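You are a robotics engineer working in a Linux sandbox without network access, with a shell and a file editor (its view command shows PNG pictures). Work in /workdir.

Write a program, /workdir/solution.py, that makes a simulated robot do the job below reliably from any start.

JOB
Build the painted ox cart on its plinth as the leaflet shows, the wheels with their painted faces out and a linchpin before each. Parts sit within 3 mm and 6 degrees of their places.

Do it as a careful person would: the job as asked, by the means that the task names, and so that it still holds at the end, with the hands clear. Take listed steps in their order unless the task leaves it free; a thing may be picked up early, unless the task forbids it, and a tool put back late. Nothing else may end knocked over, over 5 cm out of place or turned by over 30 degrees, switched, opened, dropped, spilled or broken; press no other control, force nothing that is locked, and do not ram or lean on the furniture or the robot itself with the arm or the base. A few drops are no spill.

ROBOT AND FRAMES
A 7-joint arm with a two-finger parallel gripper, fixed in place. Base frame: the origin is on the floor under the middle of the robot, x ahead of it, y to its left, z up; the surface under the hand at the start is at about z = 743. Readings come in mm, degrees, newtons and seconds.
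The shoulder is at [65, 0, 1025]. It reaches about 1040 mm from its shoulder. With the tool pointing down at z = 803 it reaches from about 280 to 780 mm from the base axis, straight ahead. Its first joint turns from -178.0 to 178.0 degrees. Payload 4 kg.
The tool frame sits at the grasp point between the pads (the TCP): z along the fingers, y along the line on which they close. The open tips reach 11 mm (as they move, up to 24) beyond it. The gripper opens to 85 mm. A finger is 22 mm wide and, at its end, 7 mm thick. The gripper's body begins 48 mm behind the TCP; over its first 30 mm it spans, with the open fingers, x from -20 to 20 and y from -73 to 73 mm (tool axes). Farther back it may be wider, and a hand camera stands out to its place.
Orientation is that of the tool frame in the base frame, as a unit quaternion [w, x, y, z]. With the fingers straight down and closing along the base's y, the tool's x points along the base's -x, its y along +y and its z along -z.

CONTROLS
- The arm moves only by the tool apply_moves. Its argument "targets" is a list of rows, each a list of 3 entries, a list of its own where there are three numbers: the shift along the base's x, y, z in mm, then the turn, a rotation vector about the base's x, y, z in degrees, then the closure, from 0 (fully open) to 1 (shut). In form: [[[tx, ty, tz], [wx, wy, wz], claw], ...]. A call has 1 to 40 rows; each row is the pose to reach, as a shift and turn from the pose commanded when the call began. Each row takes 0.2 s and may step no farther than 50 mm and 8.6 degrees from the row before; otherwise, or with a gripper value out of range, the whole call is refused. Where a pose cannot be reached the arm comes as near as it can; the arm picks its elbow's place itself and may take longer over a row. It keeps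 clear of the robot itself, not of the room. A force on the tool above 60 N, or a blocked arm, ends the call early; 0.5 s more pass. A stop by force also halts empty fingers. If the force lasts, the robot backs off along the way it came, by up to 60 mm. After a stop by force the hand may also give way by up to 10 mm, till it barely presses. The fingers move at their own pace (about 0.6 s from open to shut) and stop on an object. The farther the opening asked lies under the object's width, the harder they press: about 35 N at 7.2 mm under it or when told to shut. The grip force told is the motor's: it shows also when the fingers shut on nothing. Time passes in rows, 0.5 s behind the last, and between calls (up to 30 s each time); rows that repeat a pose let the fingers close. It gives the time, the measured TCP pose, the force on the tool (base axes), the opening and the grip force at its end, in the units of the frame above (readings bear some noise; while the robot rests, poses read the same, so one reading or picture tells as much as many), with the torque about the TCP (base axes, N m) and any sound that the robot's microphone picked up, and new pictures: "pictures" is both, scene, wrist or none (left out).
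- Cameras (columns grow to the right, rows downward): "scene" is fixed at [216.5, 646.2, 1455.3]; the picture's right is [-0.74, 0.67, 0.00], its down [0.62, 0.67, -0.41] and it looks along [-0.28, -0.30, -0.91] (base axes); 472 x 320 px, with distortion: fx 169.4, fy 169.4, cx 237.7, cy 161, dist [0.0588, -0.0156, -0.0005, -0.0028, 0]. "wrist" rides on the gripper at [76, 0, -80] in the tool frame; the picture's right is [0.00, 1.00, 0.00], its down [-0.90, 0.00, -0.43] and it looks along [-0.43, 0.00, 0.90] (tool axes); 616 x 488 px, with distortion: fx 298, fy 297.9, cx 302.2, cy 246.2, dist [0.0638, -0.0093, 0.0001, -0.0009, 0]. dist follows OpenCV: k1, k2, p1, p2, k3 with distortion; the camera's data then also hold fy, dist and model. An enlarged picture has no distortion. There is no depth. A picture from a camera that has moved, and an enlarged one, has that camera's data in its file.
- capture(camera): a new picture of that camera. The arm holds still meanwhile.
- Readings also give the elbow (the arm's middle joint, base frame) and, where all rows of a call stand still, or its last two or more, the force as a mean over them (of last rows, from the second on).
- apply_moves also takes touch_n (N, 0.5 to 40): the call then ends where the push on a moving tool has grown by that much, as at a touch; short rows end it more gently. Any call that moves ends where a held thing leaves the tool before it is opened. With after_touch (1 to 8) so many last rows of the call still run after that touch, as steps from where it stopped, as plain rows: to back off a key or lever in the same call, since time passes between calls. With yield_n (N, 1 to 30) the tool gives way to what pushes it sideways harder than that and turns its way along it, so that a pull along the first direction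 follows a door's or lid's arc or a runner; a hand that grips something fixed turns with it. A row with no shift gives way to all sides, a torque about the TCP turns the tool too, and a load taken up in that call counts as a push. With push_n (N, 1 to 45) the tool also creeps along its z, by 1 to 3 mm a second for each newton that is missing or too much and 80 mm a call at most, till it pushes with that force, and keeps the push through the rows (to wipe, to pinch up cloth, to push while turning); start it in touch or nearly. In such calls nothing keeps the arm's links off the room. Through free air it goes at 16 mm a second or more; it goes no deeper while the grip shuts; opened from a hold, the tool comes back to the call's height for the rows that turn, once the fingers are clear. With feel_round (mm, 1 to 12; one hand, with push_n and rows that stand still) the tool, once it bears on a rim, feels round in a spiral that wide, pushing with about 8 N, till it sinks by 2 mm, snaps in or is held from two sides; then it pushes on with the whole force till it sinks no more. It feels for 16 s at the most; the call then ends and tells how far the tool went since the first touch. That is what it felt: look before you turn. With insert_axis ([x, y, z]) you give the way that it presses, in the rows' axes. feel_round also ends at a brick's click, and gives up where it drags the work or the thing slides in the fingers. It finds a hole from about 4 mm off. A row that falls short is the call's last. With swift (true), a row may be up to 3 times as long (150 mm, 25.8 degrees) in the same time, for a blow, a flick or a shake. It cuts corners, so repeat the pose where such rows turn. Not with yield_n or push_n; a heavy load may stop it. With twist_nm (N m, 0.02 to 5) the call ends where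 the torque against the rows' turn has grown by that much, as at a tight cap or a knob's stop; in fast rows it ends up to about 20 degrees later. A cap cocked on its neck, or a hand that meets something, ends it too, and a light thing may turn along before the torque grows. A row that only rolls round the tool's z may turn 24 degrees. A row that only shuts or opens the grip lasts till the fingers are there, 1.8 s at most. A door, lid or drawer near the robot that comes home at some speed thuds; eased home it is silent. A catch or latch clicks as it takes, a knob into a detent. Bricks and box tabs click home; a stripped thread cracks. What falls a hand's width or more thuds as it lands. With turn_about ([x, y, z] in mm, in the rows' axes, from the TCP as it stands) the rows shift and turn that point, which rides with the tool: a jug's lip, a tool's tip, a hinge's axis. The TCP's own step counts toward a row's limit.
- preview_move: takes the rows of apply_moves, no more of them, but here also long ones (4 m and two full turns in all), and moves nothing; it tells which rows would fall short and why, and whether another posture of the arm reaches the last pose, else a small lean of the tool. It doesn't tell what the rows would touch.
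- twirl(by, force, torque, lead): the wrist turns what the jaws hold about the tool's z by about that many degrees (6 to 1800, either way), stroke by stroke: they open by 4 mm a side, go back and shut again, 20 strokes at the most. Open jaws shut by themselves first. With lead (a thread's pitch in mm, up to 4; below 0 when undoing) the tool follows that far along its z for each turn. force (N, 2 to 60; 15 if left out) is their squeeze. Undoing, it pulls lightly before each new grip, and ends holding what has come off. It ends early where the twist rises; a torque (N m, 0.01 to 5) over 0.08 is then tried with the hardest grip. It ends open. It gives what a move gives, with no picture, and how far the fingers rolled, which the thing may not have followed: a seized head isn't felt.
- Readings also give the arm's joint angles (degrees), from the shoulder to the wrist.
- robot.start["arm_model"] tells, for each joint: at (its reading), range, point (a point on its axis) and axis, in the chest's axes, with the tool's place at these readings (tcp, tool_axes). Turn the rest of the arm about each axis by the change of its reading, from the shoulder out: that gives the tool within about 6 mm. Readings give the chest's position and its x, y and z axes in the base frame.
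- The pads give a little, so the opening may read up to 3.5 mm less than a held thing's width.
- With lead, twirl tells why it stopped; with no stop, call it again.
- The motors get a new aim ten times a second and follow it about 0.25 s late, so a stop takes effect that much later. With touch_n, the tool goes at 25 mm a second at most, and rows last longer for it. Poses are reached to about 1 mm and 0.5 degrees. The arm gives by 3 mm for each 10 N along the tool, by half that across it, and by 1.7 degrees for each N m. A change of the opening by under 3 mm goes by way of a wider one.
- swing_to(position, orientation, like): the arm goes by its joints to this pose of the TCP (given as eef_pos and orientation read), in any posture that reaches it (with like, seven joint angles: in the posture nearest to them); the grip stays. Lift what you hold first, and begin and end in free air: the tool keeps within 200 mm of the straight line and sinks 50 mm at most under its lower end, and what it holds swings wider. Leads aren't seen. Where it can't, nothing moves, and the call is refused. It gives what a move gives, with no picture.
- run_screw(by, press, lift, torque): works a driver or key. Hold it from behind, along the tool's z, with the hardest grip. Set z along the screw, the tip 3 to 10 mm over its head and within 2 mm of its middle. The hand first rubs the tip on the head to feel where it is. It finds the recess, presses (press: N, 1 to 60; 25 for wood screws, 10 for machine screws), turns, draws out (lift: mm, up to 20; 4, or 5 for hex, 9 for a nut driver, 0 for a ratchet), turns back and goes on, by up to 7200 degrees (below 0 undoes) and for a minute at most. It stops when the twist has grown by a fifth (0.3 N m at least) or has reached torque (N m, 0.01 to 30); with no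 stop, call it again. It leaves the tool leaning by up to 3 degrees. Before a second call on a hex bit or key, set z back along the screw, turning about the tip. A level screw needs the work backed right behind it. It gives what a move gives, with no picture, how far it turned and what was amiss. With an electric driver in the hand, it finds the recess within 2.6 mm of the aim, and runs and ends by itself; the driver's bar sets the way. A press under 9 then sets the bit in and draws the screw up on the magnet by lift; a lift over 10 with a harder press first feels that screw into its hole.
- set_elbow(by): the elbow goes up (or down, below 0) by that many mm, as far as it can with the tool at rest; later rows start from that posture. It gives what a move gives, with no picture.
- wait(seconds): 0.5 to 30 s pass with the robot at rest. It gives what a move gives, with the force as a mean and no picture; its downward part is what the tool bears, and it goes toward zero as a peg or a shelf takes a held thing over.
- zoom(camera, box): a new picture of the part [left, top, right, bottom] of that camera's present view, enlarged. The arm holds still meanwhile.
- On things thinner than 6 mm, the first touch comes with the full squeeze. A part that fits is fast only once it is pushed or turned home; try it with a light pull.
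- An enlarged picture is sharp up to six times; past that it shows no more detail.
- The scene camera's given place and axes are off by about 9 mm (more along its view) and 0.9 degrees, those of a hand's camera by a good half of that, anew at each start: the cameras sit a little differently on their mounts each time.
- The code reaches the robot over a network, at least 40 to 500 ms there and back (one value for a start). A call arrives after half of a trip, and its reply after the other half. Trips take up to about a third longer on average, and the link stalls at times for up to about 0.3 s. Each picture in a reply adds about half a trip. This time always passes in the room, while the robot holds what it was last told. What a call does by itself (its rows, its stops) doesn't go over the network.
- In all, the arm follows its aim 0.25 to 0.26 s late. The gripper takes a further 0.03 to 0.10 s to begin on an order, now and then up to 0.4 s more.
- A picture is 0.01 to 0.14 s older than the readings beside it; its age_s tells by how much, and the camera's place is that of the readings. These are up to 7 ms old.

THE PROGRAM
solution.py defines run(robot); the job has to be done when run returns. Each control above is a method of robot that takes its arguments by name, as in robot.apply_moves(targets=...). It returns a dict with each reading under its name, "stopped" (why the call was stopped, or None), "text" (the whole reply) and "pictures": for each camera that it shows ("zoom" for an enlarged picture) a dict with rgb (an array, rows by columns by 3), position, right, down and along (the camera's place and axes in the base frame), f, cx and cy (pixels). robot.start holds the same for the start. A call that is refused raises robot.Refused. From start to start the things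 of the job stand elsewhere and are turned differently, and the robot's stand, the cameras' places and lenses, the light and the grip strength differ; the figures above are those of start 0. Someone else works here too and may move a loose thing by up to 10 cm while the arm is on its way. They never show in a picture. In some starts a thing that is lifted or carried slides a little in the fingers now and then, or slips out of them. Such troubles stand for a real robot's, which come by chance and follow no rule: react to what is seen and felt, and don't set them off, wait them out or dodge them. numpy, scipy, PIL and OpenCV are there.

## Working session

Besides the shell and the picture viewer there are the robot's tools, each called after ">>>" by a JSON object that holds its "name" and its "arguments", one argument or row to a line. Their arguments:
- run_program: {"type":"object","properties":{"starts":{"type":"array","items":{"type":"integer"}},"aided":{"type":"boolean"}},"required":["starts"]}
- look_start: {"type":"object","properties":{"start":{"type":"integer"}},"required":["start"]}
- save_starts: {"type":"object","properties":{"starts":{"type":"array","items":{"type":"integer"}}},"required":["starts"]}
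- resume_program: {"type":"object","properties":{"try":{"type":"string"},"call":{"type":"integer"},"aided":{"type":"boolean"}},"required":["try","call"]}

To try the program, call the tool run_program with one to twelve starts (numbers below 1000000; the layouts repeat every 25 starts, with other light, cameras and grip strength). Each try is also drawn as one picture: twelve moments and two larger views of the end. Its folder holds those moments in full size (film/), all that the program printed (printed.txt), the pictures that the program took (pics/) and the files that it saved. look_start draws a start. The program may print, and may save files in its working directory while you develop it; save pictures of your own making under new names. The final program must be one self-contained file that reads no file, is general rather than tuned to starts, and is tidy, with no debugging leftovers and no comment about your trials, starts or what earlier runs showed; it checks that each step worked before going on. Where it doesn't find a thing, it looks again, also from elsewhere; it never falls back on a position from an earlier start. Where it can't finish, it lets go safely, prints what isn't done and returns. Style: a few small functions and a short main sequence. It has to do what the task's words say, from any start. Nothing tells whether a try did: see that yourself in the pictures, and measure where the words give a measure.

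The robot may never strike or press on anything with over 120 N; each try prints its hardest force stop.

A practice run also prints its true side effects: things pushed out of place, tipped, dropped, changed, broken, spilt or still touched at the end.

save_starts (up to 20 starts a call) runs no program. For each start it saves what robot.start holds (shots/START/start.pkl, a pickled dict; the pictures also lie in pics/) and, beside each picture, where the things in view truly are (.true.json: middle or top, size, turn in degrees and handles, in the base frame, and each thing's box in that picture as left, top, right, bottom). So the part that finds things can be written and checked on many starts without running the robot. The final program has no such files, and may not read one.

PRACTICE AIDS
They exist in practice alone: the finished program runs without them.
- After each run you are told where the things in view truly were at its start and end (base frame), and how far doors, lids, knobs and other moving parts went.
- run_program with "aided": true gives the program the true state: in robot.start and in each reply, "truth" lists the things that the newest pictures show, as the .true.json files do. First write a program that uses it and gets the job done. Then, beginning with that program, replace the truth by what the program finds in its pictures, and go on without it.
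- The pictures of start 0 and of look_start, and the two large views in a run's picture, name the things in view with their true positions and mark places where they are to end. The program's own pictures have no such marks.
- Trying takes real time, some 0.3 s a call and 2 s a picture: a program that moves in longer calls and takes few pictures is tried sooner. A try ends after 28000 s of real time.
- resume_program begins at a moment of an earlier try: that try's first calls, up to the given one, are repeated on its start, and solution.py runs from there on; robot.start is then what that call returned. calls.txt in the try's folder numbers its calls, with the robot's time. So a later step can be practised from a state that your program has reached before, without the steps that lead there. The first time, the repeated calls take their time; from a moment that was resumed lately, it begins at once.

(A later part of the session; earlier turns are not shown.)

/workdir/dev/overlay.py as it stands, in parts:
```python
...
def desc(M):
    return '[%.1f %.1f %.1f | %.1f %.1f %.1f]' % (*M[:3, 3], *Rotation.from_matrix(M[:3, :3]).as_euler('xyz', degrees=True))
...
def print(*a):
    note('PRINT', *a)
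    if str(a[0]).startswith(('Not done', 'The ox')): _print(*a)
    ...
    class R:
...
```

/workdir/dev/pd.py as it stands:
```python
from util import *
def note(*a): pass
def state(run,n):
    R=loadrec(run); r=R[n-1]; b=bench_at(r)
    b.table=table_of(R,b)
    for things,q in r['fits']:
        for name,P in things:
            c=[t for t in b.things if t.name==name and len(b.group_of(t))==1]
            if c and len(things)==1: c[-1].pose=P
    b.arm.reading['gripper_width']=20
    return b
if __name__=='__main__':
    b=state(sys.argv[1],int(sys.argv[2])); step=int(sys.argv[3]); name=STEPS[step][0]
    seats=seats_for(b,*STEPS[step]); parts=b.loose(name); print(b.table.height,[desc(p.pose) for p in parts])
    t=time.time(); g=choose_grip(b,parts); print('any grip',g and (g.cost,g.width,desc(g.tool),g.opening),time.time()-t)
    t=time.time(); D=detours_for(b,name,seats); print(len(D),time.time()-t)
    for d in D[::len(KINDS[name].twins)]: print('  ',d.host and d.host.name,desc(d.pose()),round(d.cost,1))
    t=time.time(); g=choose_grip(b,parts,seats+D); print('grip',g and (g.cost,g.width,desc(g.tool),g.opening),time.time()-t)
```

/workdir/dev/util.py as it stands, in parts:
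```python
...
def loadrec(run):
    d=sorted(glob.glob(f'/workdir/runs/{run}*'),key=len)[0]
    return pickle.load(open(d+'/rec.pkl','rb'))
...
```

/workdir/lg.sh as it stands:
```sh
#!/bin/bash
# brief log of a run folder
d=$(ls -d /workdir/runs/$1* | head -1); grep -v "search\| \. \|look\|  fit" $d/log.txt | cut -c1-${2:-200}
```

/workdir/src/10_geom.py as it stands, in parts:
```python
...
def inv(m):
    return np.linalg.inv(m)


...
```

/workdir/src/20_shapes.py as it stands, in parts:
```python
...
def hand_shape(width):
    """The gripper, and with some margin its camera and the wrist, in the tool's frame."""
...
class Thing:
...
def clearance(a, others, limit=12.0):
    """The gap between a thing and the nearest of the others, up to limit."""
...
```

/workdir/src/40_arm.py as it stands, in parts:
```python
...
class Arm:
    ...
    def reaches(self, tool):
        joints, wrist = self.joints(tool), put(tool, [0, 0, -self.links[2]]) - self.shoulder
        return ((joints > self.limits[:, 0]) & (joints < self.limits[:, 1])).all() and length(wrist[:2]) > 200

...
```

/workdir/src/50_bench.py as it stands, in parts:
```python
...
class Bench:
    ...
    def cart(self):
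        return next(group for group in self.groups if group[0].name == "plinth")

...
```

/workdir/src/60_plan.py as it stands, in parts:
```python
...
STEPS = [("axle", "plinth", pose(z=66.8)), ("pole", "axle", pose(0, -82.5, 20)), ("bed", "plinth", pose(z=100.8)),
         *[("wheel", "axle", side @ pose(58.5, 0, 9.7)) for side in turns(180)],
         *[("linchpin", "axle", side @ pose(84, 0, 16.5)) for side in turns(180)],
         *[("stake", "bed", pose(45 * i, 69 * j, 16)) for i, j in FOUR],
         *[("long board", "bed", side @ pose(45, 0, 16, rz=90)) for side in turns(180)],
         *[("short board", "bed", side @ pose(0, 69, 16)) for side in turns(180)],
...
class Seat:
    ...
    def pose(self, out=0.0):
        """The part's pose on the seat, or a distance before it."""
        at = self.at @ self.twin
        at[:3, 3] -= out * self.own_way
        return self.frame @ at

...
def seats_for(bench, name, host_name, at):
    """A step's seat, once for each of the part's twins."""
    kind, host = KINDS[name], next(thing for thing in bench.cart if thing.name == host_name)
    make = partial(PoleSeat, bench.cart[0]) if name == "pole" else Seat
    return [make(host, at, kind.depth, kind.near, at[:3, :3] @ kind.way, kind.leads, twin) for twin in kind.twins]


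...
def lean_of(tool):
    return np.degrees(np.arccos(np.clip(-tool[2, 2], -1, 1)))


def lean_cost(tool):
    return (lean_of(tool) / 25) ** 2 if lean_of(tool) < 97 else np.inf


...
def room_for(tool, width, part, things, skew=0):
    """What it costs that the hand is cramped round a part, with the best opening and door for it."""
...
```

```bash
cd /workdir && for s in 200 206 210; do echo == $s; ./lg.sh 027_start$s 150 | grep "linchpin" | grep -v "held \|mount\| held" ; ./lg.sh 027_start$s 150 | grep -c "no place"; done; grep -n "look" runs/027_start206/log.txt | sed -n '70,100p' | tr '\n' ' '
```

```text
== 200
 451.1 c186 plan linchpin 7.38 [167.7 418.4 770.9 | 180.0 40.0 137.4] lean 40.00 12 28 [0.0 0.0 -0.0 | 0.0 0.0 -0.0] 0
 529.3 c225 confirm 0.93 [-0.5 -1.7 2.3 | -0.5 0.1 -0.0] linchpin
 529.3 c225 plan linchpin 7.14 [641.5 170.8 771.3 | -180.0 40.1 90.5] lean 40.13 12 28 [0.0 0.0 0.0 | -0.0 0.0 -0.0] 0
 607.4 c264 confirm 0.95 [-0.5 -0.4 0.1 | -0.7 0.1 0.0] linchpin
 607.4 c264 plan linchpin 7.13 [640.2 168.5 771.4 | 180.0 40.1 90.7] lean 40.05 12 28 [-0.0 0.0 0.0 | -0.0 0.0 -0.0] 0
 695.9 c307 confirm 1.00 [-0.1 0.2 0.2 | 0.1 -0.4 -0.0] linchpin
 695.9 c307 plan linchpin 12.69 [263.4 516.4 771.1 | -180.0 10.0 150.6] lean 10.00 12 28 [0.0 0.0 -0.0 | -0.0 0.0 0.0] 144
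 778.5 c343 confirm 0.94 [-0.5 0.4 -0.7 | 0.2 0.3 0.0] linchpin
 778.5 c343 plan linchpin 7.16 [639.7 167.8 771.2 | 180.0 40.3 89.8] lean 40.27 12 28 [0.0 0.0 0.0 | -0.0 0.0 -0.0] 0
 853.4 c382 confirm 0.93 [0.0 -0.2 -0.2 | -0.0 -0.3 0.0] linchpin
1490.1 c677 confirm 1.00 [0.1 -0.2 -0.5 | -0.0 0.2 0.0] linchpin
1490.1 c677 confirm 0.85 [0.3 0.8 -0.2 | 0.0 0.2 0.0] linchpin
4
== 206
 600.9 c229 plan linchpin 11.42 [384.9 128.8 772.0 | -180.0 20.0 -124.4] lean 20.00 12 18 [0.0 0.0 0.0 | -0.0 0.0 0.0] 144
 708.0 c269 confirm 0.89 [0.1 -0.3 -0.4 | -0.1 -0.2 0.0] linchpin
 708.0 c269 plan linchpin 12.19 [712.2 124.0 769.9 | 180.0 0.0 -43.0] lean 0.00 12 28 [0.0 0.0 -0.0 | -0.0 0.0 0.0] 144
 795.9 c305 confirm 0.96 [0.1 -0.9 -0.8 | 0.3 -0.0 -0.1] linchpin
 795.9 c305 plan linchpin 7.12 [611.0 -282.4 770.9 | 180.0 40.0 89.7] lean 39.98 12 28 [0.0 0.0 0.0 | 0.0 0.0 -0.0] 0
 880.2 c343 confirm 0.91 [-0.2 -0.2 0.3 | -0.1 0.1 -0.0] linchpin
 880.2 c343 plan linchpin 7.13 [610.1 -281.2 771.2 | 180.0 40.1 90.1] lean 40.08 12 28 [0.0 0.0 0.0 | 0.0 0.0 -0.0] 0
 979.9 c383 confirm 0.92 [0.3 0.4 -0.2 | -0.1 -0.2 -0.0] linchpin
2218.2 c855 confirm 0.94 [0.8 1.0 -0.1 | 0.0 0.2 -0.0] linchpin
2218.2 c855 confirm 0.89 [-0.3 0.1 -0.6 | 0.0 0.1 0.0] linchpin
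2
== 210
 473.5 c187 plan linchpin 14.02 [348.8 458.3 770.0 | 180.0 0.0 -94.9] lean 0.00 12 28 [0.0 0.0 0.0 | 0.0 0.0 -0.0] 144
 571.7 c222 confirm 0.67 [-0.2 -1.8 0.5 | 0.2 0.1 0.0] linchpin
 571.7 c222 plan linchpin 7.89 [58.1 591.1 771.4 | 180.0 -40.1 89.8] lean 40.05 12 28 [0.0 -0.0 0.0 | -0.0 0.0 -0.0] 0
 653.2 c264 confirm 0.96 [0.3 -0.2 -0.2 | 0.1 -0.2 0.1] linchpin
 653.2 c264 plan linchpin 13.75 [350.2 532.5 770.0 | -180.0 0.0 -156.1] lean 0.00 12 28 [0.0 -0.0 -0.0 | -0.0 0.0 0.0] 144
 746.0 c300 confirm 0.66 [-0.1 -0.8 -0.5 | -0.2 0.2 0.0] linchpin
 746.0 c300 plan linchpin 8.39 [59.3 592.0 771.2 | 180.0 -40.2 90.2] lean 40.17 12 28 [0.0 0.0 -0.0 | 0.0 0.0 0.0] 0
 837.7 c340 confirm 0.93 [0.0 0.2 -0.5 | 0.3 -0.0 -0.0] linchpin
 837.7 c340 plan linchpin 7.12 [307.3 467.3 771.2 | 180.0 -40.0 44.7] lean 39.96 12 28 [0.0 -0.0 0.0 | -0.0 0.0 -0.0] 0
 922.2 c381 confirm 0.97 [-0.1 0.4 -0.3 | -0.1 0.0 0.0] linchpin
1634.1 c689 confirm 0.91 [0.6 -0.9 -0.3 | 0.1 0.2 0.0] linchpin
1634.1 c689 confirm 0.91 [-0.6 0.9 -0.3 | -0.0 0.0 0.0] linchpin
2
431: 665.8 c250   look 70  438: 670.0 c252   look 71  450: 684.0 c258   look 72  457: 699.0 c265   look 73  461: 708.0 c269   look 74  470: 727.2 c272   look 75  479: 730.9 c274   look 76  492: 758.0 c285   look 77  496: 764.0 c288   look 78  499: 766.0 c290   look 79  507: 774.5 c296   look 80  512: 785.8 c301   look 81  516: 795.9 c305   look 82  525: 809.5 c310   look 83  532: 812.7 c312   look 84  546: 841.4 c322   look 85  550: 847.5 c325   look 86  553: 849.9 c327   look 87  561: 858.4 c333   look 88  567: 869.8 c339   look 89  571: 880.2 c343   look 90  580: 893.7 c348   look 91  587: 897.0 c350   look 92  601: 925.8 c361   look 93  607: 934.6 c364   look 94  614: 938.6 c366   look 95  626: 952.4 c372   look 96  633: 970.9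 c379   look 97  637: 979.9 c383   look 98  646: 988.0 c386   look 99  653: 990.7 c388   look 100  
```

```bash
cd /workdir/dev && export OMP_NUM_THREADS=1 && cat > lp.py <<'E'
from pd import *
run=sys.argv[1]; n=int(sys.argv[2]); R=loadrec(run); r=R[n-1]; b=state(run,n)
for step in (5,6):
    seats=seats_for(b,*STEPS[step]); hold=inv(r['anchor']); print('step',step,desc(hold), b.held.width)
    for seat in seats:
        home=seat.pose()@hold
        if lean_cost(home)<20:
            h=Thing('hand',home,hand_shape(12)); h2=Thing('hand',home,hand_shape(18))
            print(desc(inv(b.cart[0].pose)@home), round(lean_of(home)), b.arm.reaches(home), b.arm.reaches(seat.pose(30)@hold), room_for(home,12,Thing('linchpin',seat.pose()),b.things)[:2], [(t.name,round(clearance(h2,[t]),1)) for t in b.things if clearance(h2,[t])<4], round(clearance(h2,[Thing('linchpin',seat.pose())]),2))
E
python lp.py 027_start206 85;  python lp.py 027_start206 93; python lp.py 027_start200 58
```

```text
step 5   -19.2     0.0   19.3 |  180.0  -50.0    0.0 12
   65.1    -0.3  102.6 |  180.0  -50.0   -0.1 50 True True (inf, 0) [('plinth', np.float64(-0.8)), ('axle', np.float64(-1.0)), ('bed', np.float64(-18.7)), ('wheel', np.float64(-5.6)), ('wheel', np.float64(-2.7)), ('linchpin', np.float64(3.2))] 3.17
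   66.2    -6.8  102.6 |  180.0  -50.0   19.9 50 True True (inf, 0) [('plinth', np.float64(-4.5)), ('axle', np.float64(-3.8)), ('bed', np.float64(-18.0)), ('wheel', np.float64(-7.7)), ('wheel', np.float64(1.0)), ('linchpin', np.float64(3.1))] 3.17
   69.6   -12.6  102.6 |  180.0  -50.0   39.9 50 False False (inf, 0) [('plinth', np.float64(-2.0)), ('axle', np.float64(-5.8)), ('bed', np.float64(-13.7)), ('wheel', np.float64(-7.2)), ('linchpin', np.float64(3.1))] 3.17
   74.6   -16.9  102.6 |  180.0  -50.0   59.9 50 False False (inf, 0) [('axle', np.float64(-4.5)), ('bed', np.float64(-14.1)), ('wheel', np.float64(-6.0)), ('linchpin', np.float64(3.1))] 3.17
   80.9   -19.2  102.6 |  180.0  -50.0   79.9 50 False False (inf, 0) [('axle', np.float64(-1.6)), ('bed', np.float64(-8.5)), ('wheel', np.float64(-6.8)), ('linchpin', np.float64(3.1))] 3.17
   87.5   -19.2  102.6 |  180.0  -50.0   99.9 50 False False (inf, 0) [('axle', np.float64(0.3)), ('bed', np.float64(-3.8)), ('wheel', np.float64(-6.9)), ('linchpin', np.float64(3.1))] 3.17
   93.8   -16.9  102.6 |  180.0  -50.0  119.9 50 True True (inf, 0) [('axle', np.float64(-0.1)), ('wheel', np.float64(-4.9)), ('linchpin', np.float64(3.1))] 3.17
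   98.9   -12.7  102.6 |  180.0  -50.0  139.9 50 True True (inf, 0) [('axle', np.float64(0.1)), ('wheel', np.float64(0.1)), ('linchpin', np.float64(3.1))] 3.17
  102.2    -6.9  102.6 |  180.0  -50.0  159.9 50 True True (inf, 0) [('axle', np.float64(0.7)), ('linchpin', np.float64(3.1))] 3.17
  103.4    -0.4  102.6 |  180.0  -50.0  179.9 50 True True (inf, 0) [('axle', np.float64(2.6)), ('linchpin', np.float64(3.2))] 3.17
  102.3     6.2  102.6 |  180.0  -50.0 -160.1 50 True True (inf, 0) [('axle', np.float64(0.7)), ('linchpin', np.float64(3.1))] 3.17
   98.9    12.0  102.6 |  180.0  -50.0 -140.1 50 False False (inf, 0) [('axle', np.float64(0.1)), ('wheel', np.float64(0.2)), ('linchpin', np.float64(3.1))] 3.17
   93.9    16.2  102.6 |  180.0  -50.0 -120.1 50 False False (inf, 0) [('axle', np.float64(-0.1)), ('wheel', np.float64(-4.8)), ('linchpin', np.float64(3.1))] 3.17
   87.6    18.5  102.6 |  180.0  -50.0 -100.1 50 False False (inf, 0) [('axle', np.float64(0.3)), ('bed', np.float64(-4.1)), ('wheel', np.float64(-7.2)), ('linchpin', np.float64(3.1))] 3.17
   81.0    18.5  102.6 | -180.0  -50.0  -80.1 50 False False (inf, 0) [('axle', np.float64(-1.6)), ('bed', np.float64(-8.1)), ('wheel', np.float64(-7.2)), ('linchpin', np.float64(3.1))] 3.17
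   74.7    16.3  102.6 |  180.0  -50.0  -60.1 50 True True (inf, 0) [('axle', np.float64(-4.5)), ('bed', np.float64(-14.3)), ('wheel', np.float64(-6.0)), ('linchpin', np.float64(3.1))] 3.17
   69.6    12.0  102.6 |  180.0  -50.0  -40.1 50 True True (inf, 0) [('plinth', np.float64(-2.1)), ('axle', np.float64(-5.8)), ('bed', np.float64(-15.9)), ('wheel', np.float64(-7.1)), ('linchpin', np.float64(3.1))] 3.17
   66.3     6.3  102.6 |  180.0  -50.0  -20.1 50 True True (inf, 0) [('plinth', np.float64(-4.7)), ('axle', np.float64(-3.8)), ('bed', np.float64(-18.2)), ('wheel', np.float64(-8.3)), ('wheel', np.float64(1.8)), ('linchpin', np.float64(3.1))] 3.17
step 6   -19.2     0.0   19.3 |  180.0  -50.0    0.0 12
  -64.6    -0.1  102.6 |  180.0  -50.0  179.9 50 True True (inf, 0) [('plinth', np.float64(-0.4)), ('axle', np.float64(-1.0)), ('bed', np.float64(-18.1)), ('wheel', np.float64(-3.1)), ('wheel', np.float64(-6.0))] 3.17
  -65.7     6.5  102.6 |  180.0  -50.0 -160.1 50 True True (inf, 0) [('plinth', np.float64(-4.7)), ('axle', np.float64(-3.8)), ('bed', np.float64(-17.5)), ('wheel', np.float64(0.6)), ('wheel', np.float64(-7.1))] 3.17
  -69.1    12.2  102.6 |  180.0  -50.0 -140.1 50 True True (inf, 0) [('plinth', np.float64(-2.2)), ('axle', np.float64(-5.8)), ('bed', np.float64(-14.5)), ('wheel', np.float64(-6.5))] 3.17
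  -74.1    16.5  102.6 |  180.0  -50.0 -120.1 50 True True (inf, 0) [('axle', np.float64(-4.5)), ('bed', np.float64(-14.1)), ('wheel', np.float64(-6.0))] 3.17
  -80.4    18.8  102.6 |  180.0  -50.0 -100.1 50 False False (inf, 0) [('axle', np.float64(-1.6)), ('bed', np.float64(-7.9)), ('wheel', np.float64(-6.1))] 3.17
  -87.0    18.8  102.6 | -180.0  -50.0  -80.1 50 False False (inf, 0) [('axle', np.float64(0.3)), ('bed', np.float64(-4.3)), ('wheel', np.float64(-7.2))] 3.17
  -93.3    16.6  102.6 | -180.0  -50.0  -60.1 50 True False (inf, 0) [('axle', np.float64(-0.1)), ('wheel', np.float64(-5.6))] 3.17
  -98.4    12.3  102.6 |  180.0  -50.0  -40.1 50 True True (inf, 0) [('axle', np.float64(0.1)), ('wheel', np.float64(-0.6))] 3.17
 -101.7     6.5  102.6 |  180.0  -50.0  -20.1 50 True True (inf, 0) [('axle', np.float64(0.7)), ('wheel', np.float64(3.4))] 3.17
 -102.9    -0.0  102.6 |  180.0  -50.0   -0.1 50 True True (inf, 0) [('axle', np.float64(2.6))] 3.17
 -101.8    -6.6  102.6 |  180.0  -50.0   19.9 50 True True (inf, 0) [('axle', np.float64(0.7)), ('wheel', np.float64(3.5))] 3.17
  -98.4   -12.3  102.6 |  180.0  -50.0   39.9 50 True True (inf, 0) [('axle', np.float64(0.1)), ('wheel', np.float64(-0.4))] 3.17
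  -93.4   -16.6  102.6 |  180.0  -50.0   59.9 50 False False (inf, 0) [('axle', np.float64(-0.1)), ('wheel', np.float64(-5.4))] 3.17
  -87.1   -18.9  102.6 |  180.0  -50.0   79.9 50 False False (inf, 0) [('axle', np.float64(0.3)), ('bed', np.float64(-4.5)), ('wheel', np.float64(-7.2))] 3.17
  -80.5   -18.9  102.6 | -180.0  -50.0   99.9 50 False False (inf, 0) [('axle', np.float64(-1.6)), ('bed', np.float64(-7.7)), ('wheel', np.float64(-6.6))] 3.17
  -74.2   -16.7  102.6 |  180.0  -50.0  119.9 50 False False (inf, 0) [('axle', np.float64(-4.5)), ('bed', np.float64(-14.1)), ('wheel', np.float64(-6.0))] 3.17
  -69.1   -12.4  102.6 |  180.0  -50.0  139.9 50 False True (inf, 0) [('plinth', np.float64(-0.8)), ('axle', np.float64(-5.8)), ('bed', np.float64(-15.4)), ('wheel', np.float64(-7.1))] 3.17
  -65.8    -6.6  102.6 |  180.0  -50.0  159.9 50 True True (inf, 0) [('plinth', np.float64(-5.1)), ('axle', np.float64(-3.8)), ('bed', np.float64(-18.1)), ('wheel', np.float64(1.4)), ('wheel', np.float64(-8.5))] 3.17
step 5   -18.9     0.0   20.2 |  180.0  -50.0    0.0 12
   65.4    -0.3  103.5 |  180.0  -50.0   -0.1 50 True True (inf, 0) [('plinth', np.float64(-0.4)), ('axle', np.float64(-1.0)), ('bed', np.float64(-18.3)), ('wheel', np.float64(-5.3)), ('wheel', np.float64(-1.8)), ('linchpin', np.float64(3.2))] 3.17
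   66.5    -6.8  103.5 |  180.0  -50.0   19.9 50 True True (inf, 0) [('plinth', np.float64(-4.2)), ('axle', np.float64(-3.7)), ('bed', np.float64(-18.9)), ('wheel', np.float64(-7.5)), ('wheel', np.float64(1.9)), ('linchpin', np.float64(3.1))] 3.17
   69.8   -12.4  103.5 |  180.0  -50.0   39.9 50 False False (inf, 0) [('plinth', np.float64(-1.7)), ('axle', np.float64(-5.0)), ('bed', np.float64(-13.8)), ('wheel', np.float64(-6.9)), ('linchpin', np.float64(3.1))] 3.17
   74.8   -16.7  103.5 |  180.0  -50.0   59.9 50 False False (inf, 0) [('axle', np.float64(-3.6)), ('bed', np.float64(-14.6)), ('wheel', np.float64(-6.0)), ('linchpin', np.float64(3.1))] 3.17
   80.9   -18.9  103.5 |  180.0  -50.0   79.9 50 False False (inf, 0) [('axle', np.float64(-1.1)), ('bed', np.float64(-8.6)), ('wheel', np.float64(-6.8)), ('linchpin', np.float64(3.1))] 3.17
   87.5   -18.9  103.5 |  180.0  -50.0   99.9 50 False False (inf, 0) [('axle', np.float64(0.9)), ('bed', np.float64(-3.6)), ('wheel', np.float64(-6.6)), ('linchpin', np.float64(3.1))] 3.17
   93.7   -16.7  103.5 |  180.0  -50.0  119.9 50 True True (inf, 0) [('axle', np.float64(-0.2)), ('wheel', np.float64(-5.0)), ('linchpin', np.float64(3.1))] 3.17
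   98.7   -12.5  103.5 |  180.0  -50.0  139.9 50 True True (inf, 0) [('axle', np.float64(-0.1)), ('wheel', np.float64(-0.1)), ('linchpin', np.float64(3.1))] 3.17
  102.0    -6.8  103.5 |  180.0  -50.0  159.9 50 True True (inf, 0) [('axle', np.float64(0.8)), ('wheel', np.float64(3.9)), ('linchpin', np.float64(3.1))] 3.17
  103.1    -0.4  103.5 |  180.0  -50.0  179.9 50 True True (np.float64(0.0), 28) [('axle', np.float64(2.6)), ('linchpin', np.float64(3.2))] 3.17
  102.0     6.1  103.5 |  180.0  -50.0 -160.1 50 True True (inf, 0) [('axle', np.float64(0.9)), ('wheel', np.float64(3.9)), ('linchpin', np.float64(3.1))] 3.17
   98.7    11.8  103.5 |  180.0  -50.0 -140.1 50 False False (inf, 0) [('axle', np.float64(-0.1)), ('wheel', np.float64(0.0)), ('linchpin', np.float64(3.1))] 3.17
   93.7    16.0  103.5 |  180.0  -50.0 -120.1 50 False False (inf, 0) [('axle', np.float64(-0.2)), ('wheel', np.float64(-4.9)), ('linchpin', np.float64(3.1))] 3.17
   87.6    18.3  103.5 |  180.0  -50.0 -100.1 50 False False (inf, 0) [('axle', np.float64(0.7)), ('bed', np.float64(-3.9)), ('wheel', np.float64(-6.9)), ('linchpin', np.float64(3.1))] 3.17
   81.0    18.3  103.5 | -180.0  -50.0  -80.1 50 False False (inf, 0) [('axle', np.float64(-1.1)), ('bed', np.float64(-8.1)), ('wheel', np.float64(-7.2)), ('linchpin', np.float64(3.1))] 3.17
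   74.8    16.0  103.5 |  180.0  -50.0  -60.1 50 True True (inf, 0) [('axle', np.float64(-3.6)), ('bed', np.float64(-15.0)), ('wheel', np.float64(-6.0)), ('linchpin', np.float64(3.1))] 3.17
   69.8    11.8  103.5 |  180.0  -50.0  -40.1 50 True True (inf, 0) [('plinth', np.float64(-1.8)), ('axle', np.float64(-5.0)), ('bed', np.float64(-16.2)), ('wheel', np.float64(-7.1)), ('linchpin', np.float64(3.1))] 3.17
   66.5     6.2  103.5 |  180.0  -50.0  -20.1 50 True True (inf, 0) [('plinth', np.float64(-3.8)), ('axle', np.float64(-3.7)), ('bed', np.float64(-19.0)), ('wheel', np.float64(-8.3)), ('wheel', np.float64(2.1)), ('linchpin', np.float64(3.1))] 3.17
step 6   -18.9     0.0   20.2 |  180.0  -50.0    0.0 12
  -64.9    -0.1  103.5 |  180.0  -50.0  179.9 50 True True (inf, 0) [('plinth', np.float64(-0.0)), ('axle', np.float64(-1.0)), ('bed', np.float64(-17.7)), ('wheel', np.float64(-2.2)), ('wheel', np.float64(-6.0))] 3.17
  -66.0     6.4  103.5 |  180.0  -50.0 -160.1 50 True True (inf, 0) [('plinth', np.float64(-4.7)), ('axle', np.float64(-3.7)), ('bed', np.float64(-18.3)), ('wheel', np.float64(1.5)), ('wheel', np.float64(-7.2))] 3.17
  -69.3    12.1  103.5 |  180.0  -50.0 -140.1 50 True True (inf, 0) [('plinth', np.float64(-2.0)), ('axle', np.float64(-5.0)), ('bed', np.float64(-13.8)), ('wheel', np.float64(-6.2))] 3.17
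  -74.3    16.3  103.5 |  180.0  -50.0 -120.1 50 True True (inf, 0) [('axle', np.float64(-3.6)), ('bed', np.float64(-15.0)), ('wheel', np.float64(-6.0))] 3.17
  -80.4    18.5  103.5 |  180.0  -50.0 -100.1 50 False False (inf, 0) [('axle', np.float64(-1.1)), ('bed', np.float64(-8.0)), ('wheel', np.float64(-6.1))] 3.17
  -87.0    18.5  103.5 | -180.0  -50.0  -80.1 50 False False (inf, 0) [('axle', np.float64(0.7)), ('bed', np.float64(-4.1)), ('wheel', np.float64(-6.8))] 3.17
  -93.2    16.3  103.5 | -180.0  -50.0  -60.1 50 True False (inf, 0) [('axle', np.float64(-0.2)), ('wheel', np.float64(-5.7))] 3.17
  -98.2    12.1  103.5 |  180.0  -50.0  -40.1 50 True True (inf, 0) [('axle', np.float64(-0.1)), ('wheel', np.float64(-0.8))] 3.17
 -101.5     6.4  103.5 |  180.0  -50.0  -20.1 50 True True (inf, 0) [('axle', np.float64(0.9)), ('wheel', np.float64(3.2))] 3.17
 -102.6    -0.0  103.5 |  180.0  -50.0   -0.1 50 True True (np.float64(0.0), 28) [('axle', np.float64(2.7))] 3.17
 -101.5    -6.5  103.5 |  180.0  -50.0   19.9 50 True True (inf, 0) [('axle', np.float64(0.8)), ('wheel', np.float64(3.3))] 3.17
  -98.2   -12.2  103.5 |  180.0  -50.0   39.9 50 True True (inf, 0) [('axle', np.float64(-0.1)), ('wheel', np.float64(-0.6))] 3.17
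  -93.2   -16.4  103.5 |  180.0  -50.0   59.9 50 False False (inf, 0) [('axle', np.float64(-0.2)), ('wheel', np.float64(-5.6))] 3.17
  -87.1   -18.6  103.5 |  180.0  -50.0   79.9 50 False False (inf, 0) [('axle', np.float64(0.9)), ('bed', np.float64(-4.3)), ('wheel', np.float64(-6.9))] 3.17
  -80.5   -18.6  103.5 | -180.0  -50.0   99.9 50 False False (inf, 0) [('axle', np.float64(-1.1)), ('bed', np.float64(-7.8)), ('wheel', np.float64(-6.6))] 3.17
  -74.3   -16.4  103.5 |  180.0  -50.0  119.9 50 False False (inf, 0) [('axle', np.float64(-3.6)), ('bed', np.float64(-14.6)), ('wheel', np.float64(-5.9))] 3.17
  -69.3   -12.2  103.5 |  180.0  -50.0  139.9 50 False True (inf, 0) [('plinth', np.float64(-0.5)), ('axle', np.float64(-5.0)), ('bed', np.float64(-15.7)), ('wheel', np.float64(-6.8))] 3.17
  -66.0    -6.5  103.5 |  180.0  -50.0  159.9 50 True True (inf, 0) [('plinth', np.float64(-4.7)), ('axle', np.float64(-3.7)), ('bed', np.float64(-18.8)), ('wheel', np.float64(1.9)), ('wheel', np.float64(-8.5))] 3.17
step 5   -19.9     0.0   18.9 |  180.0  -50.0    0.0 12
   64.4    -0.8  102.2 |  180.0  -50.0   -0.0 50 True True (inf, 0) [('plinth', np.float64(-0.5)), ('axle', np.float64(-1.0)), ('bed', np.float64(-18.4)), ('wheel', np.float64(-3.5)), ('wheel', np.float64(-6.0))] 3.18
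   65.6    -7.6  102.2 |  180.0  -50.0   20.0 50 True True (inf, 0) [('plinth', np.float64(-4.0)), ('axle', np.float64(-4.1)), ('bed', np.float64(-17.4)), ('wheel', np.float64(0.4)), ('wheel', np.float64(-7.2))] 3.18
   69.1   -13.5  102.2 |  180.0  -50.0   40.0 50 True True (inf, 0) [('plinth', np.float64(-1.3)), ('axle', np.float64(-6.2)), ('bed', np.float64(-14.6)), ('wheel', np.float64(-6.6))] 3.18
   74.4   -18.0  102.2 |  180.0  -50.0   60.0 50 True True (inf, 0) [('axle', np.float64(-5.0)), ('bed', np.float64(-13.2)), ('wheel', np.float64(-6.0))] 3.18
   80.8   -20.4  102.2 |  180.0  -50.0   80.0 50 True True (inf, 0) [('axle', np.float64(-1.3)), ('bed', np.float64(-8.3)), ('wheel', np.float64(-6.4))] 3.18
   87.8   -20.4  102.2 |  180.0  -50.0  100.0 50 True True (inf, 0) [('axle', np.float64(0.4)), ('bed', np.float64(-3.7)), ('wheel', np.float64(-6.9))] 3.18
   94.3   -18.0  102.2 |  180.0  -50.0  120.0 50 True True (inf, 0) [('axle', np.float64(-0.1)), ('wheel', np.float64(-5.0))] 3.18
   99.6   -13.6  102.2 | -180.0  -50.0  140.0 50 True True (inf, 0) [('axle', np.float64(0.4)), ('wheel', np.float64(0.2))] 3.18
  103.0    -7.6  102.2 |  180.0  -50.0  160.0 50 True True (inf, 0) [('axle', np.float64(0.8))] 3.18
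  104.2    -0.8  102.2 | -180.0  -50.0  180.0 50 True True (inf, 0) [('axle', np.float64(2.6))] 3.18
  103.0     6.0  102.2 | -180.0  -50.0 -160.0 50 True True (inf, 0) [('axle', np.float64(0.8))] 3.18
   99.6    12.0  102.2 |  180.0  -50.0 -140.0 50 False False (inf, 0) [('axle', np.float64(0.4)), ('wheel', np.float64(0.2))] 3.18
   94.3    16.5  102.2 |  180.0  -50.0 -120.0 50 False False (inf, 0) [('axle', np.float64(-0.1)), ('wheel', np.float64(-5.0))] 3.18
   87.8    18.8  102.2 |  180.0  -50.0 -100.0 50 False False (inf, 0) [('axle', np.float64(0.4)), ('bed', np.float64(-4.0)), ('wheel', np.float64(-6.8))] 3.18
   80.9    18.8  102.2 |  180.0  -50.0  -80.0 50 False False (inf, 0) [('axle', np.float64(-1.3)), ('bed', np.float64(-8.0)), ('wheel', np.float64(-6.6))] 3.18
   74.4    16.5  102.2 |  180.0  -50.0  -60.0 50 False False (inf, 0) [('axle', np.float64(-5.0)), ('bed', np.float64(-14.0)), ('wheel', np.float64(-6.0))] 3.18
   69.1    12.0  102.2 |  180.0  -50.0  -40.0 50 False False (inf, 0) [('plinth', np.float64(-2.3)), ('axle', np.float64(-6.2)), ('bed', np.float64(-15.4)), ('wheel', np.float64(-6.5))] 3.18
   65.6     6.1  102.2 | -180.0  -50.0  -20.0 50 True True (inf, 0) [('plinth', np.float64(-5.3)), ('axle', np.float64(-4.1)), ('bed', np.float64(-17.8)), ('wheel', np.float64(1.0)), ('wheel', np.float64(-8.3))] 3.18
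step 6   -19.9     0.0   18.9 |  180.0  -50.0    0.0 12
  -63.8    -0.7  102.2 | -180.0  -50.0  180.0 50 True True (inf, 0) [('plinth', np.float64(0.0)), ('axle', np.float64(-1.0)), ('bed', np.float64(-18.8)), ('wheel', np.float64(-6.0)), ('wheel', np.float64(-3.5))] 3.18
  -65.0     6.1  102.2 | -180.0  -50.0 -160.0 50 True True (inf, 0) [('plinth', np.float64(-5.3)), ('axle', np.float64(-4.1)), ('bed', np.float64(-17.3)), ('wheel', np.float64(-7.1)), ('wheel', np.float64(0.5))] 3.18
  -68.4    12.1  102.2 | -180.0  -50.0 -140.0 50 True True (inf, 0) [('plinth', np.float64(-2.4)), ('axle', np.float64(-6.2)), ('bed', np.float64(-15.0)), ('wheel', np.float64(-6.5))] 3.18
  -73.7    16.5  102.2 |  180.0  -50.0 -120.0 50 False False (inf, 0) [('axle', np.float64(-5.0)), ('bed', np.float64(-13.7)), ('wheel', np.float64(-5.9))] 3.18
  -80.2    18.9  102.2 |  180.0  -50.0 -100.0 50 False False (inf, 0) [('axle', np.float64(-1.3)), ('bed', np.float64(-7.8)), ('wheel', np.float64(-6.3))] 3.18
  -87.1    18.9  102.2 |  180.0  -50.0  -80.0 50 False False (inf, 0) [('axle', np.float64(0.4)), ('bed', np.float64(-4.3)), ('wheel', np.float64(-6.8))] 3.18
  -93.6    16.5  102.2 |  180.0  -50.0  -60.0 50 False False (inf, 0) [('axle', np.float64(-0.1)), ('wheel', np.float64(-5.0))] 3.18
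  -98.9    12.1  102.2 |  180.0  -50.0  -40.0 50 False False (inf, 0) [('axle', np.float64(0.4)), ('wheel', np.float64(0.1))] 3.18
 -102.4     6.1  102.2 | -180.0  -50.0  -20.0 50 False False (inf, 0) [('axle', np.float64(0.8))] 3.18
 -103.6    -0.7  102.2 | -180.0  -50.0   -0.0 50 True True (inf, 0) [('axle', np.float64(2.6))] 3.18
 -102.4    -7.5  102.2 |  180.0  -50.0   20.0 50 True True (inf, 0) [('axle', np.float64(0.8))] 3.18
  -98.9   -13.5  102.2 |  180.0  -50.0   40.0 50 True True (inf, 0) [('axle', np.float64(0.4)), ('wheel', np.float64(0.2))] 3.18
  -93.6   -17.9  102.2 |  180.0  -50.0   60.0 50 True True (inf, 0) [('axle', np.float64(-0.1)), ('wheel', np.float64(-5.0))] 3.18
  -87.2   -20.3  102.2 |  180.0  -50.0   80.0 50 True True (inf, 0) [('axle', np.float64(0.4)), ('bed', np.float64(-4.3)), ('wheel', np.float64(-6.9))] 3.18
  -80.2   -20.3  102.2 |  180.0  -50.0  100.0 50 True True (inf, 0) [('axle', np.float64(-1.3)), ('bed', np.float64(-7.8)), ('wheel', np.float64(-6.6))] 3.18
  -73.7   -17.9  102.2 |  180.0  -50.0  120.0 50 True True (inf, 0) [('axle', np.float64(-5.0)), ('bed', np.float64(-13.2)), ('wheel', np.float64(-6.0))] 3.18
  -68.4   -13.5  102.2 |  180.0  -50.0  140.0 50 True True (inf, 0) [('plinth', np.float64(0.0)), ('axle', np.float64(-6.2)), ('bed', np.float64(-14.8)), ('wheel', np.float64(-6.6))] 3.18
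  -65.0    -7.5  102.2 |  180.0  -50.0  160.0 50 True True (inf, 0) [('plinth', np.float64(-4.5)), ('axle', np.float64(-4.1)), ('bed', np.float64(-17.2)), ('wheel', np.float64(-8.4)), ('wheel', np.float64(1.0))] 3.18
```

```bash
cd /workdir && ./lg.sh 027_start209 170 | grep -v "held \|mount\|TEXT" | awk '$1>1000' | head -75
```

```text
1006.1 c476 PRINT Setback: the stake is not where it was.
1006.1 c476 PRINT Looking for the stake.
1046.3 c501 locate stake [122, 123, 124, 125] 1.04 [758.4 107.7 752.8 | 90.1 -90.0 0.0]  t7
1091.6 c520 locate stake [126, 127, 128, 129] 0.99 [758.7 107.8 752.8 | 89.7 -90.0 0.0]  t7
1091.6 c520 plan stake 6.78 [758.4 57.2 771.2 | 180.0 -40.0 89.7] lean 40.00 18 34 [0.0 0.0 0.0 | 0.0 0.0 -0.0] 0
1154.0 c548 gap 11.32 3.01 [-2.7 -0.3 3.0 | -0.5 0.7 0.3] [-0.04 -0.06 -0.93  0.11 -0.63 -0.02] True
1175.5 c560 confirm 0.68 [-0.6 -1.2 -2.1 | 3.4 0.1 0.6] stake
1175.5 c560 PRINT Looking for the stake.
1203.8 c575 locate stake [140, 141, 142, 143] 0.84 [570.6 419.8 857.9 | -0.1 3.8 42.8]  t6
1237.7 c591 locate stake [144, 145, 146, 147] 0.88 [570.0 419.6 857.6 | -0.2 -4.6 -136.1]  t9
1237.7 c591 plan stake 45.21 [571.5 420.8 916.6 | -179.8 -5.4 43.8] lean 5.45 18 34 [0.0 0.0 0.0 | -0.0 0.0 -0.0] 48
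1316.3 c615 gap 10.17 1.86 [1.0 1.1 1.9 | -0.3 -1.1 -0.6] [ 0.91 -0.04  0.56 -0.19  0.99 -0.01] True
1335.3 c626 confirm 0.54 [1.6 2.9 0.2 | -2.4 -0.9 0.2] stake
1335.3 c626 PRINT Looking for the stake.
1363.6 c641 locate stake [158, 159, 160, 161] 0.90 [570.5 419.8 857.6 | -0.1 -3.7 -135.1]  t10
1400.6 c657 locate stake [162, 163, 164, 165] 0.97 [570.3 420.1 857.6 | -0.2 -3.8 -136.4]  t9
1400.6 c657 plan stake 45.22 [571.2 420.8 916.6 | -179.8 -6.2 43.6] lean 6.19 18 34 [0.0 -0.0 0.0 | -0.0 0.0 -0.0] 48
1481.3 c681 gap 10.16 1.95 [1.3 1.8 2.0 | -0.2 -0.1 -0.3] [ 0.29  0.05  2.23 -0.15  0.76  0.06] True
1499.9 c692 confirm 0.63 [1.7 3.5 -1.4 | -2.5 -0.3 -0.7] stake
1499.9 c692 PRINT Looking for the stake.
1527.6 c707 locate stake [176, 177, 178, 179] 0.91 [570.1 420.5 857.6 | 0.0 -3.6 -135.3]  t10
1564.7 c723 locate stake [180, 181, 182, 183] 0.98 [570.3 420.3 857.6 | -0.2 -3.8 -136.1]  t8
1564.7 c723 plan stake 45.22 [571.1 420.9 916.6 | -179.8 -6.2 43.9] lean 6.24 18 34 [0.0 -0.0 0.0 | 0.0 0.0 0.0] 48
1644.5 c747 gap 11.83 2.14 [1.1 1.8 2.1 | 0.8 -0.6 -1.2] [ 0.21  0.09  1.81 -0.24  0.74  0.06] True
1663.1 c758 confirm 0.63 [1.8 3.7 -0.6 | -1.8 -0.3 -0.6] stake
1663.1 c758 PRINT Looking for the stake.
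1691.2 c773 locate stake [194, 195, 196, 197] 0.85 [570.2 420.8 857.6 | -0.5 -3.4 -136.7]  t9
1728.5 c789 locate stake [198, 199, 200, 201] 0.97 [570.4 420.3 857.6 | -0.1 -3.7 -136.2]  t8
1728.5 c789 plan stake 45.22 [571.3 420.9 916.6 | -179.9 -6.3 43.8] lean 6.26 18 34 [-0.0 -0.0 0.0 | 0.0 0.0 0.0] 48
1800.4 c810 gap -2.27 -2.27 [-0.4 0.3 -2.3 | -0.3 -0.5 0.1] [ 0.7   0.14  0.33 -0.54  0.77  0.16] True
1818.5 c823 confirm 0.80 [0.3 0.4 0.3 | -0.1 0.1 0.1] stake
1818.5 c823 plan stake 0.00 [137.4 438.0 828.0 | 180.0 0.0 -37.4] lean 0.00 18 34 [0.0 0.0 0.0 | 0.0 0.0 0.0] 0
1859.2 c843 gap 0.18 0.18 [0.3 0.2 0.2 | -0.0 0.0 0.0] [-0.01  0.27 -0.87 -0.1   1.02  0.08] True
1878.5 c853 confirm 0.79 [0.5 -0.0 0.7 | 0.1 -0.6 -0.2] stake
1878.5 c853 plan stake 0.00 [108.5 399.7 828.0 | 180.0 0.0 -37.4] lean 0.00 18 34 [0.0 0.0 0.0 | 0.0 0.0 0.0] 0
1917.8 c873 gap 0.08 0.08 [0.2 0.4 0.1 | 0.1 -0.2 -0.1] [-0.7   0.18 -0.68 -0.11  1.12  0.04] True
1937.6 c883 confirm 0.86 [0.3 0.4 0.9 | 0.1 -0.0 -0.2] stake
1937.6 c883 plan long board 0.00 [312.2 597.2 810.1 | 180.0 0.0 -71.6] lean 0.00 5 21 [0.0 0.0 0.0 | 0.0 0.0 -0.0] 0
1986.3 c904 gap -3.15 -3.15 [-1.7 -0.8 -3.1 | -0.1 1.8 -0.2] [-0.02 -0.56  3.98 -0.22 -0.12 -0.14] False
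1992.5 c906 gap -3.88 -3.88 [-0.3 0.1 -3.9 | -0.1 0.1 -0.2] [-0.02 -0.56  3.98 -0.22 -0.12 -0.14] True
2007.5 c916 confirm 0.79 [1.1 0.9 0.7 | 0.2 -0.2 -0.1] long board
2007.5 c916 plan long board 0.00 [354.0 611.0 810.1 | -180.0 0.0 -71.5] lean 0.00 5 21 [0.0 0.0 0.0 | 0.0 0.0 -0.0] 0
2057.6 c937 gap 0.17 0.17 [0.5 -0.8 0.2 | 0.1 -0.2 0.0] [-0.12 -0.19  7.53  0.11  0.08 -0.49] True
2073.1 c947 confirm 0.76 [0.8 -0.0 0.1 | -0.1 -0.2 -0.4] long board
2073.1 c947 plan short board 0.00 [228.2 568.7 810.1 | 180.0 0.0 -71.5] lean 0.00 5 21 [0.0 0.0 0.0 | 0.0 0.0 -0.0] 0
2118.2 c968 gap -2.07 -2.07 [0.0 0.8 -2.1 | 0.2 0.1 -0.2] [-0.13  0.   -0.03  0.14 -0.19  0.02] True
2140.2 c979 confirm 0.87 [-0.2 0.5 -1.4 | 0.5 0.1 0.1] short board
2140.2 c979 plan short board 0.00 [270.5 583.0 810.1 | 180.0 0.0 -71.5] lean 0.00 5 21 [-0.0 0.0 0.0 | 0.0 0.0 -0.0] 0
2197.4 c1000 gap 0.94 0.94 [0.3 -0.6 0.9 | 0.3 0.1 -0.1] [ 0.17  0.06  0.17  0.1   1.46 -0.25] True
2213.1 c1010 confirm 0.63 [0.2 -1.9 -0.1 | -1.2 0.2 -0.1] short board
2213.1 c1010 plan yoke 2.06 [591.1 535.7 778.1 | 180.0 20.0 177.6] lean 20.00 16 32 [0.0 0.0 0.0 | 0.0 0.0 0.0] 0
2265.1 c1032 gap -0.06 -0.06 [0.1 -0.1 -0.1 | 0.2 0.2 -0.1] [-0.36  0.16 -0.67  0.09 -0.13  0.13] True
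2283.4 c1045 confirm 0.98 [-0.1 -0.5 -0.0 | -0.4 0.1 0.0] yoke
2303.6 c1053 confirm 0.97 [0.3 0.3 0.1 | -0.0 0.0 0.0] linchpin
2303.6 c1053 confirm 0.91 [-0.7 0.1 -0.7 | 0.0 0.0 0.0] linchpin
2303.6 c1053 confirm 0.83 [-0.1 -0.1 1.4 | -0.0 -0.0 -0.4] stake
2303.6 c1053 confirm 0.76 [0.1 -0.0 0.7 | 0.0 0.3 0.3] stake
2303.6 c1053 confirm 0.75 [0.3 -0.1 0.9 | 0.0 -0.2 -0.3] stake
2303.6 c1053 confirm 0.75 [-0.1 0.2 0.9 | 0.1 0.5 0.5] stake
2303.6 c1053 confirm 0.61 [-0.3 0.9 0.9 | 0.6 -0.1 0.0] long board
2303.6 c1053 confirm 0.66 [0.0 -0.0 1.2 | -0.7 -0.1 -0.2] long board
2303.6 c1053 confirm 0.58 [0.1 0.2 -0.1 | 0.3 0.1 0.2] short board
2303.6 c1053 confirm 0.56 [-0.2 -0.1 -0.1 | 0.4 0.1 0.1] short board
2303.6 c1053 confirm 1.00 [-0.2 -0.2 -0.3 | -0.3 -0.1 -0.0] yoke
2309.7 c1054 PRINT The ox cart is built.
2309.7 c1054 cpu 697.68
```

```bash
cd /workdir && ./lg.sh 027_start209 170 | grep -v "held \|mount\|TEXT" | awk '$1>640 && $1<1010' | head -40; cat dev/shows.py; cd dev; OMP_NUM_THREADS=1 python shows.py 027 209/140 209/141 209/142 209/143 209/162 209/164
```

```text
 658.5 c306 confirm 0.92 [-0.2 -0.4 -0.1 | -0.0 -0.2 -0.0] linchpin
 658.5 c306 plan stake 0.01 [175.6 408.5 828.0 | 180.0 0.0 -37.2] lean 0.00 18 34 [0.0 -0.0 0.0 | 0.0 0.0 -0.0] 0
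 700.0 c328 gap -3.93 -3.93 [0.1 0.3 -3.9 | 0.1 0.1 -0.0] [ 0.19 -0.64 -0.26  0.35  1.87 -0.18] True
 717.3 c339 confirm 0.89 [-0.0 -0.2 0.9 | -0.0 -0.3 0.1] stake
 717.3 c339 plan stake 0.00 [146.2 370.3 828.0 | 180.0 0.0 -37.2] lean 0.00 18 34 [-0.0 0.0 0.0 | 0.0 0.0 -0.0] 0
 739.1 c351 PRINT Setback: a part slipped out of the fingers.
 739.1 c351 DROPPED stake [384.3 411.1 976.9 | -0.3 -0.6 -43.7]
 739.1 c351 PRINT Looking for the stake.
 769.7 c368 locate stake [92, 93, 94, 95] 0.78 [183.1 379.0 779.8 | 90.0 0.0 -40.2]  t9
 804.8 c384 locate stake [96, 97, 98, 99] 0.85 [182.4 378.4 778.9 | -90.0 -0.0 139.8]  t8
 804.8 c384 plan stake 8.61 [153.6 344.3 798.2 | 180.0 20.0 -130.2] lean 20.00 18 34 [0.0 0.0 -0.0 | 0.0 0.0 -0.0] 0
 864.9 c406 PRINT Setback: the plinth is not where it was.
 864.9 c406 PRINT Looking for the plinth.
 917.2 c429 PRINT Setback: the plinth is not where it was.
 917.2 c429 PRINT Looking for the plinth.
 963.1 c450 gap 1.61 1.61 [-0.5 -1.6 0.2 | -0.0 -0.1 0.0] [-0.11  0.51  2.14 -0.26  5.65  0.39] True
 995.0 c468 confirm 0.79 [-0.2 -0.5 -2.3 | -0.4 -0.5 0.2] stake
 995.0 c468 plan stake 6.61 [730.6 119.2 771.2 | -179.7 40.4 -89.3] lean 40.41 18 34 [-0.0 0.0 0.0 | 0.0 0.0 0.0] 0
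1006.1 c476 PRINT Setback: the stake is not where it was.
1006.1 c476 PRINT Looking for the stake.
from util import *
# python shows.py RUN start/n start/n ... [raw]
ims=[]; raw='raw' in sys.argv; C={}
for a in sys.argv[2:]:
    if '/' not in a: continue
    s,n=a.split('/'); n=int(n)
    if s not in C: C[s]=pickle.load(open(f'/workdir/runs/{sys.argv[1]}_start{s}/rec.pkl','rb'))
    r=C[s][n-1]; b=bench_at(r); v=view_at(r,b); th=b.things
    for things,q in r['fits']:
        for name,P in things:
            c=[t for t in th+v.riders if t.name==name]
            if c: min(c,key=lambda t:length((t.pose-P)[:3,3])).pose=P
    im=draw(v,[] if raw else [t for t in th+v.riders[1:] if t.name!='leaflet'],th,1)
    cv2.putText(im,a,(5,20),0,.7,(255,255,0),2); ims.append(im)
mont(ims,'../tmp/a.png',3)
```

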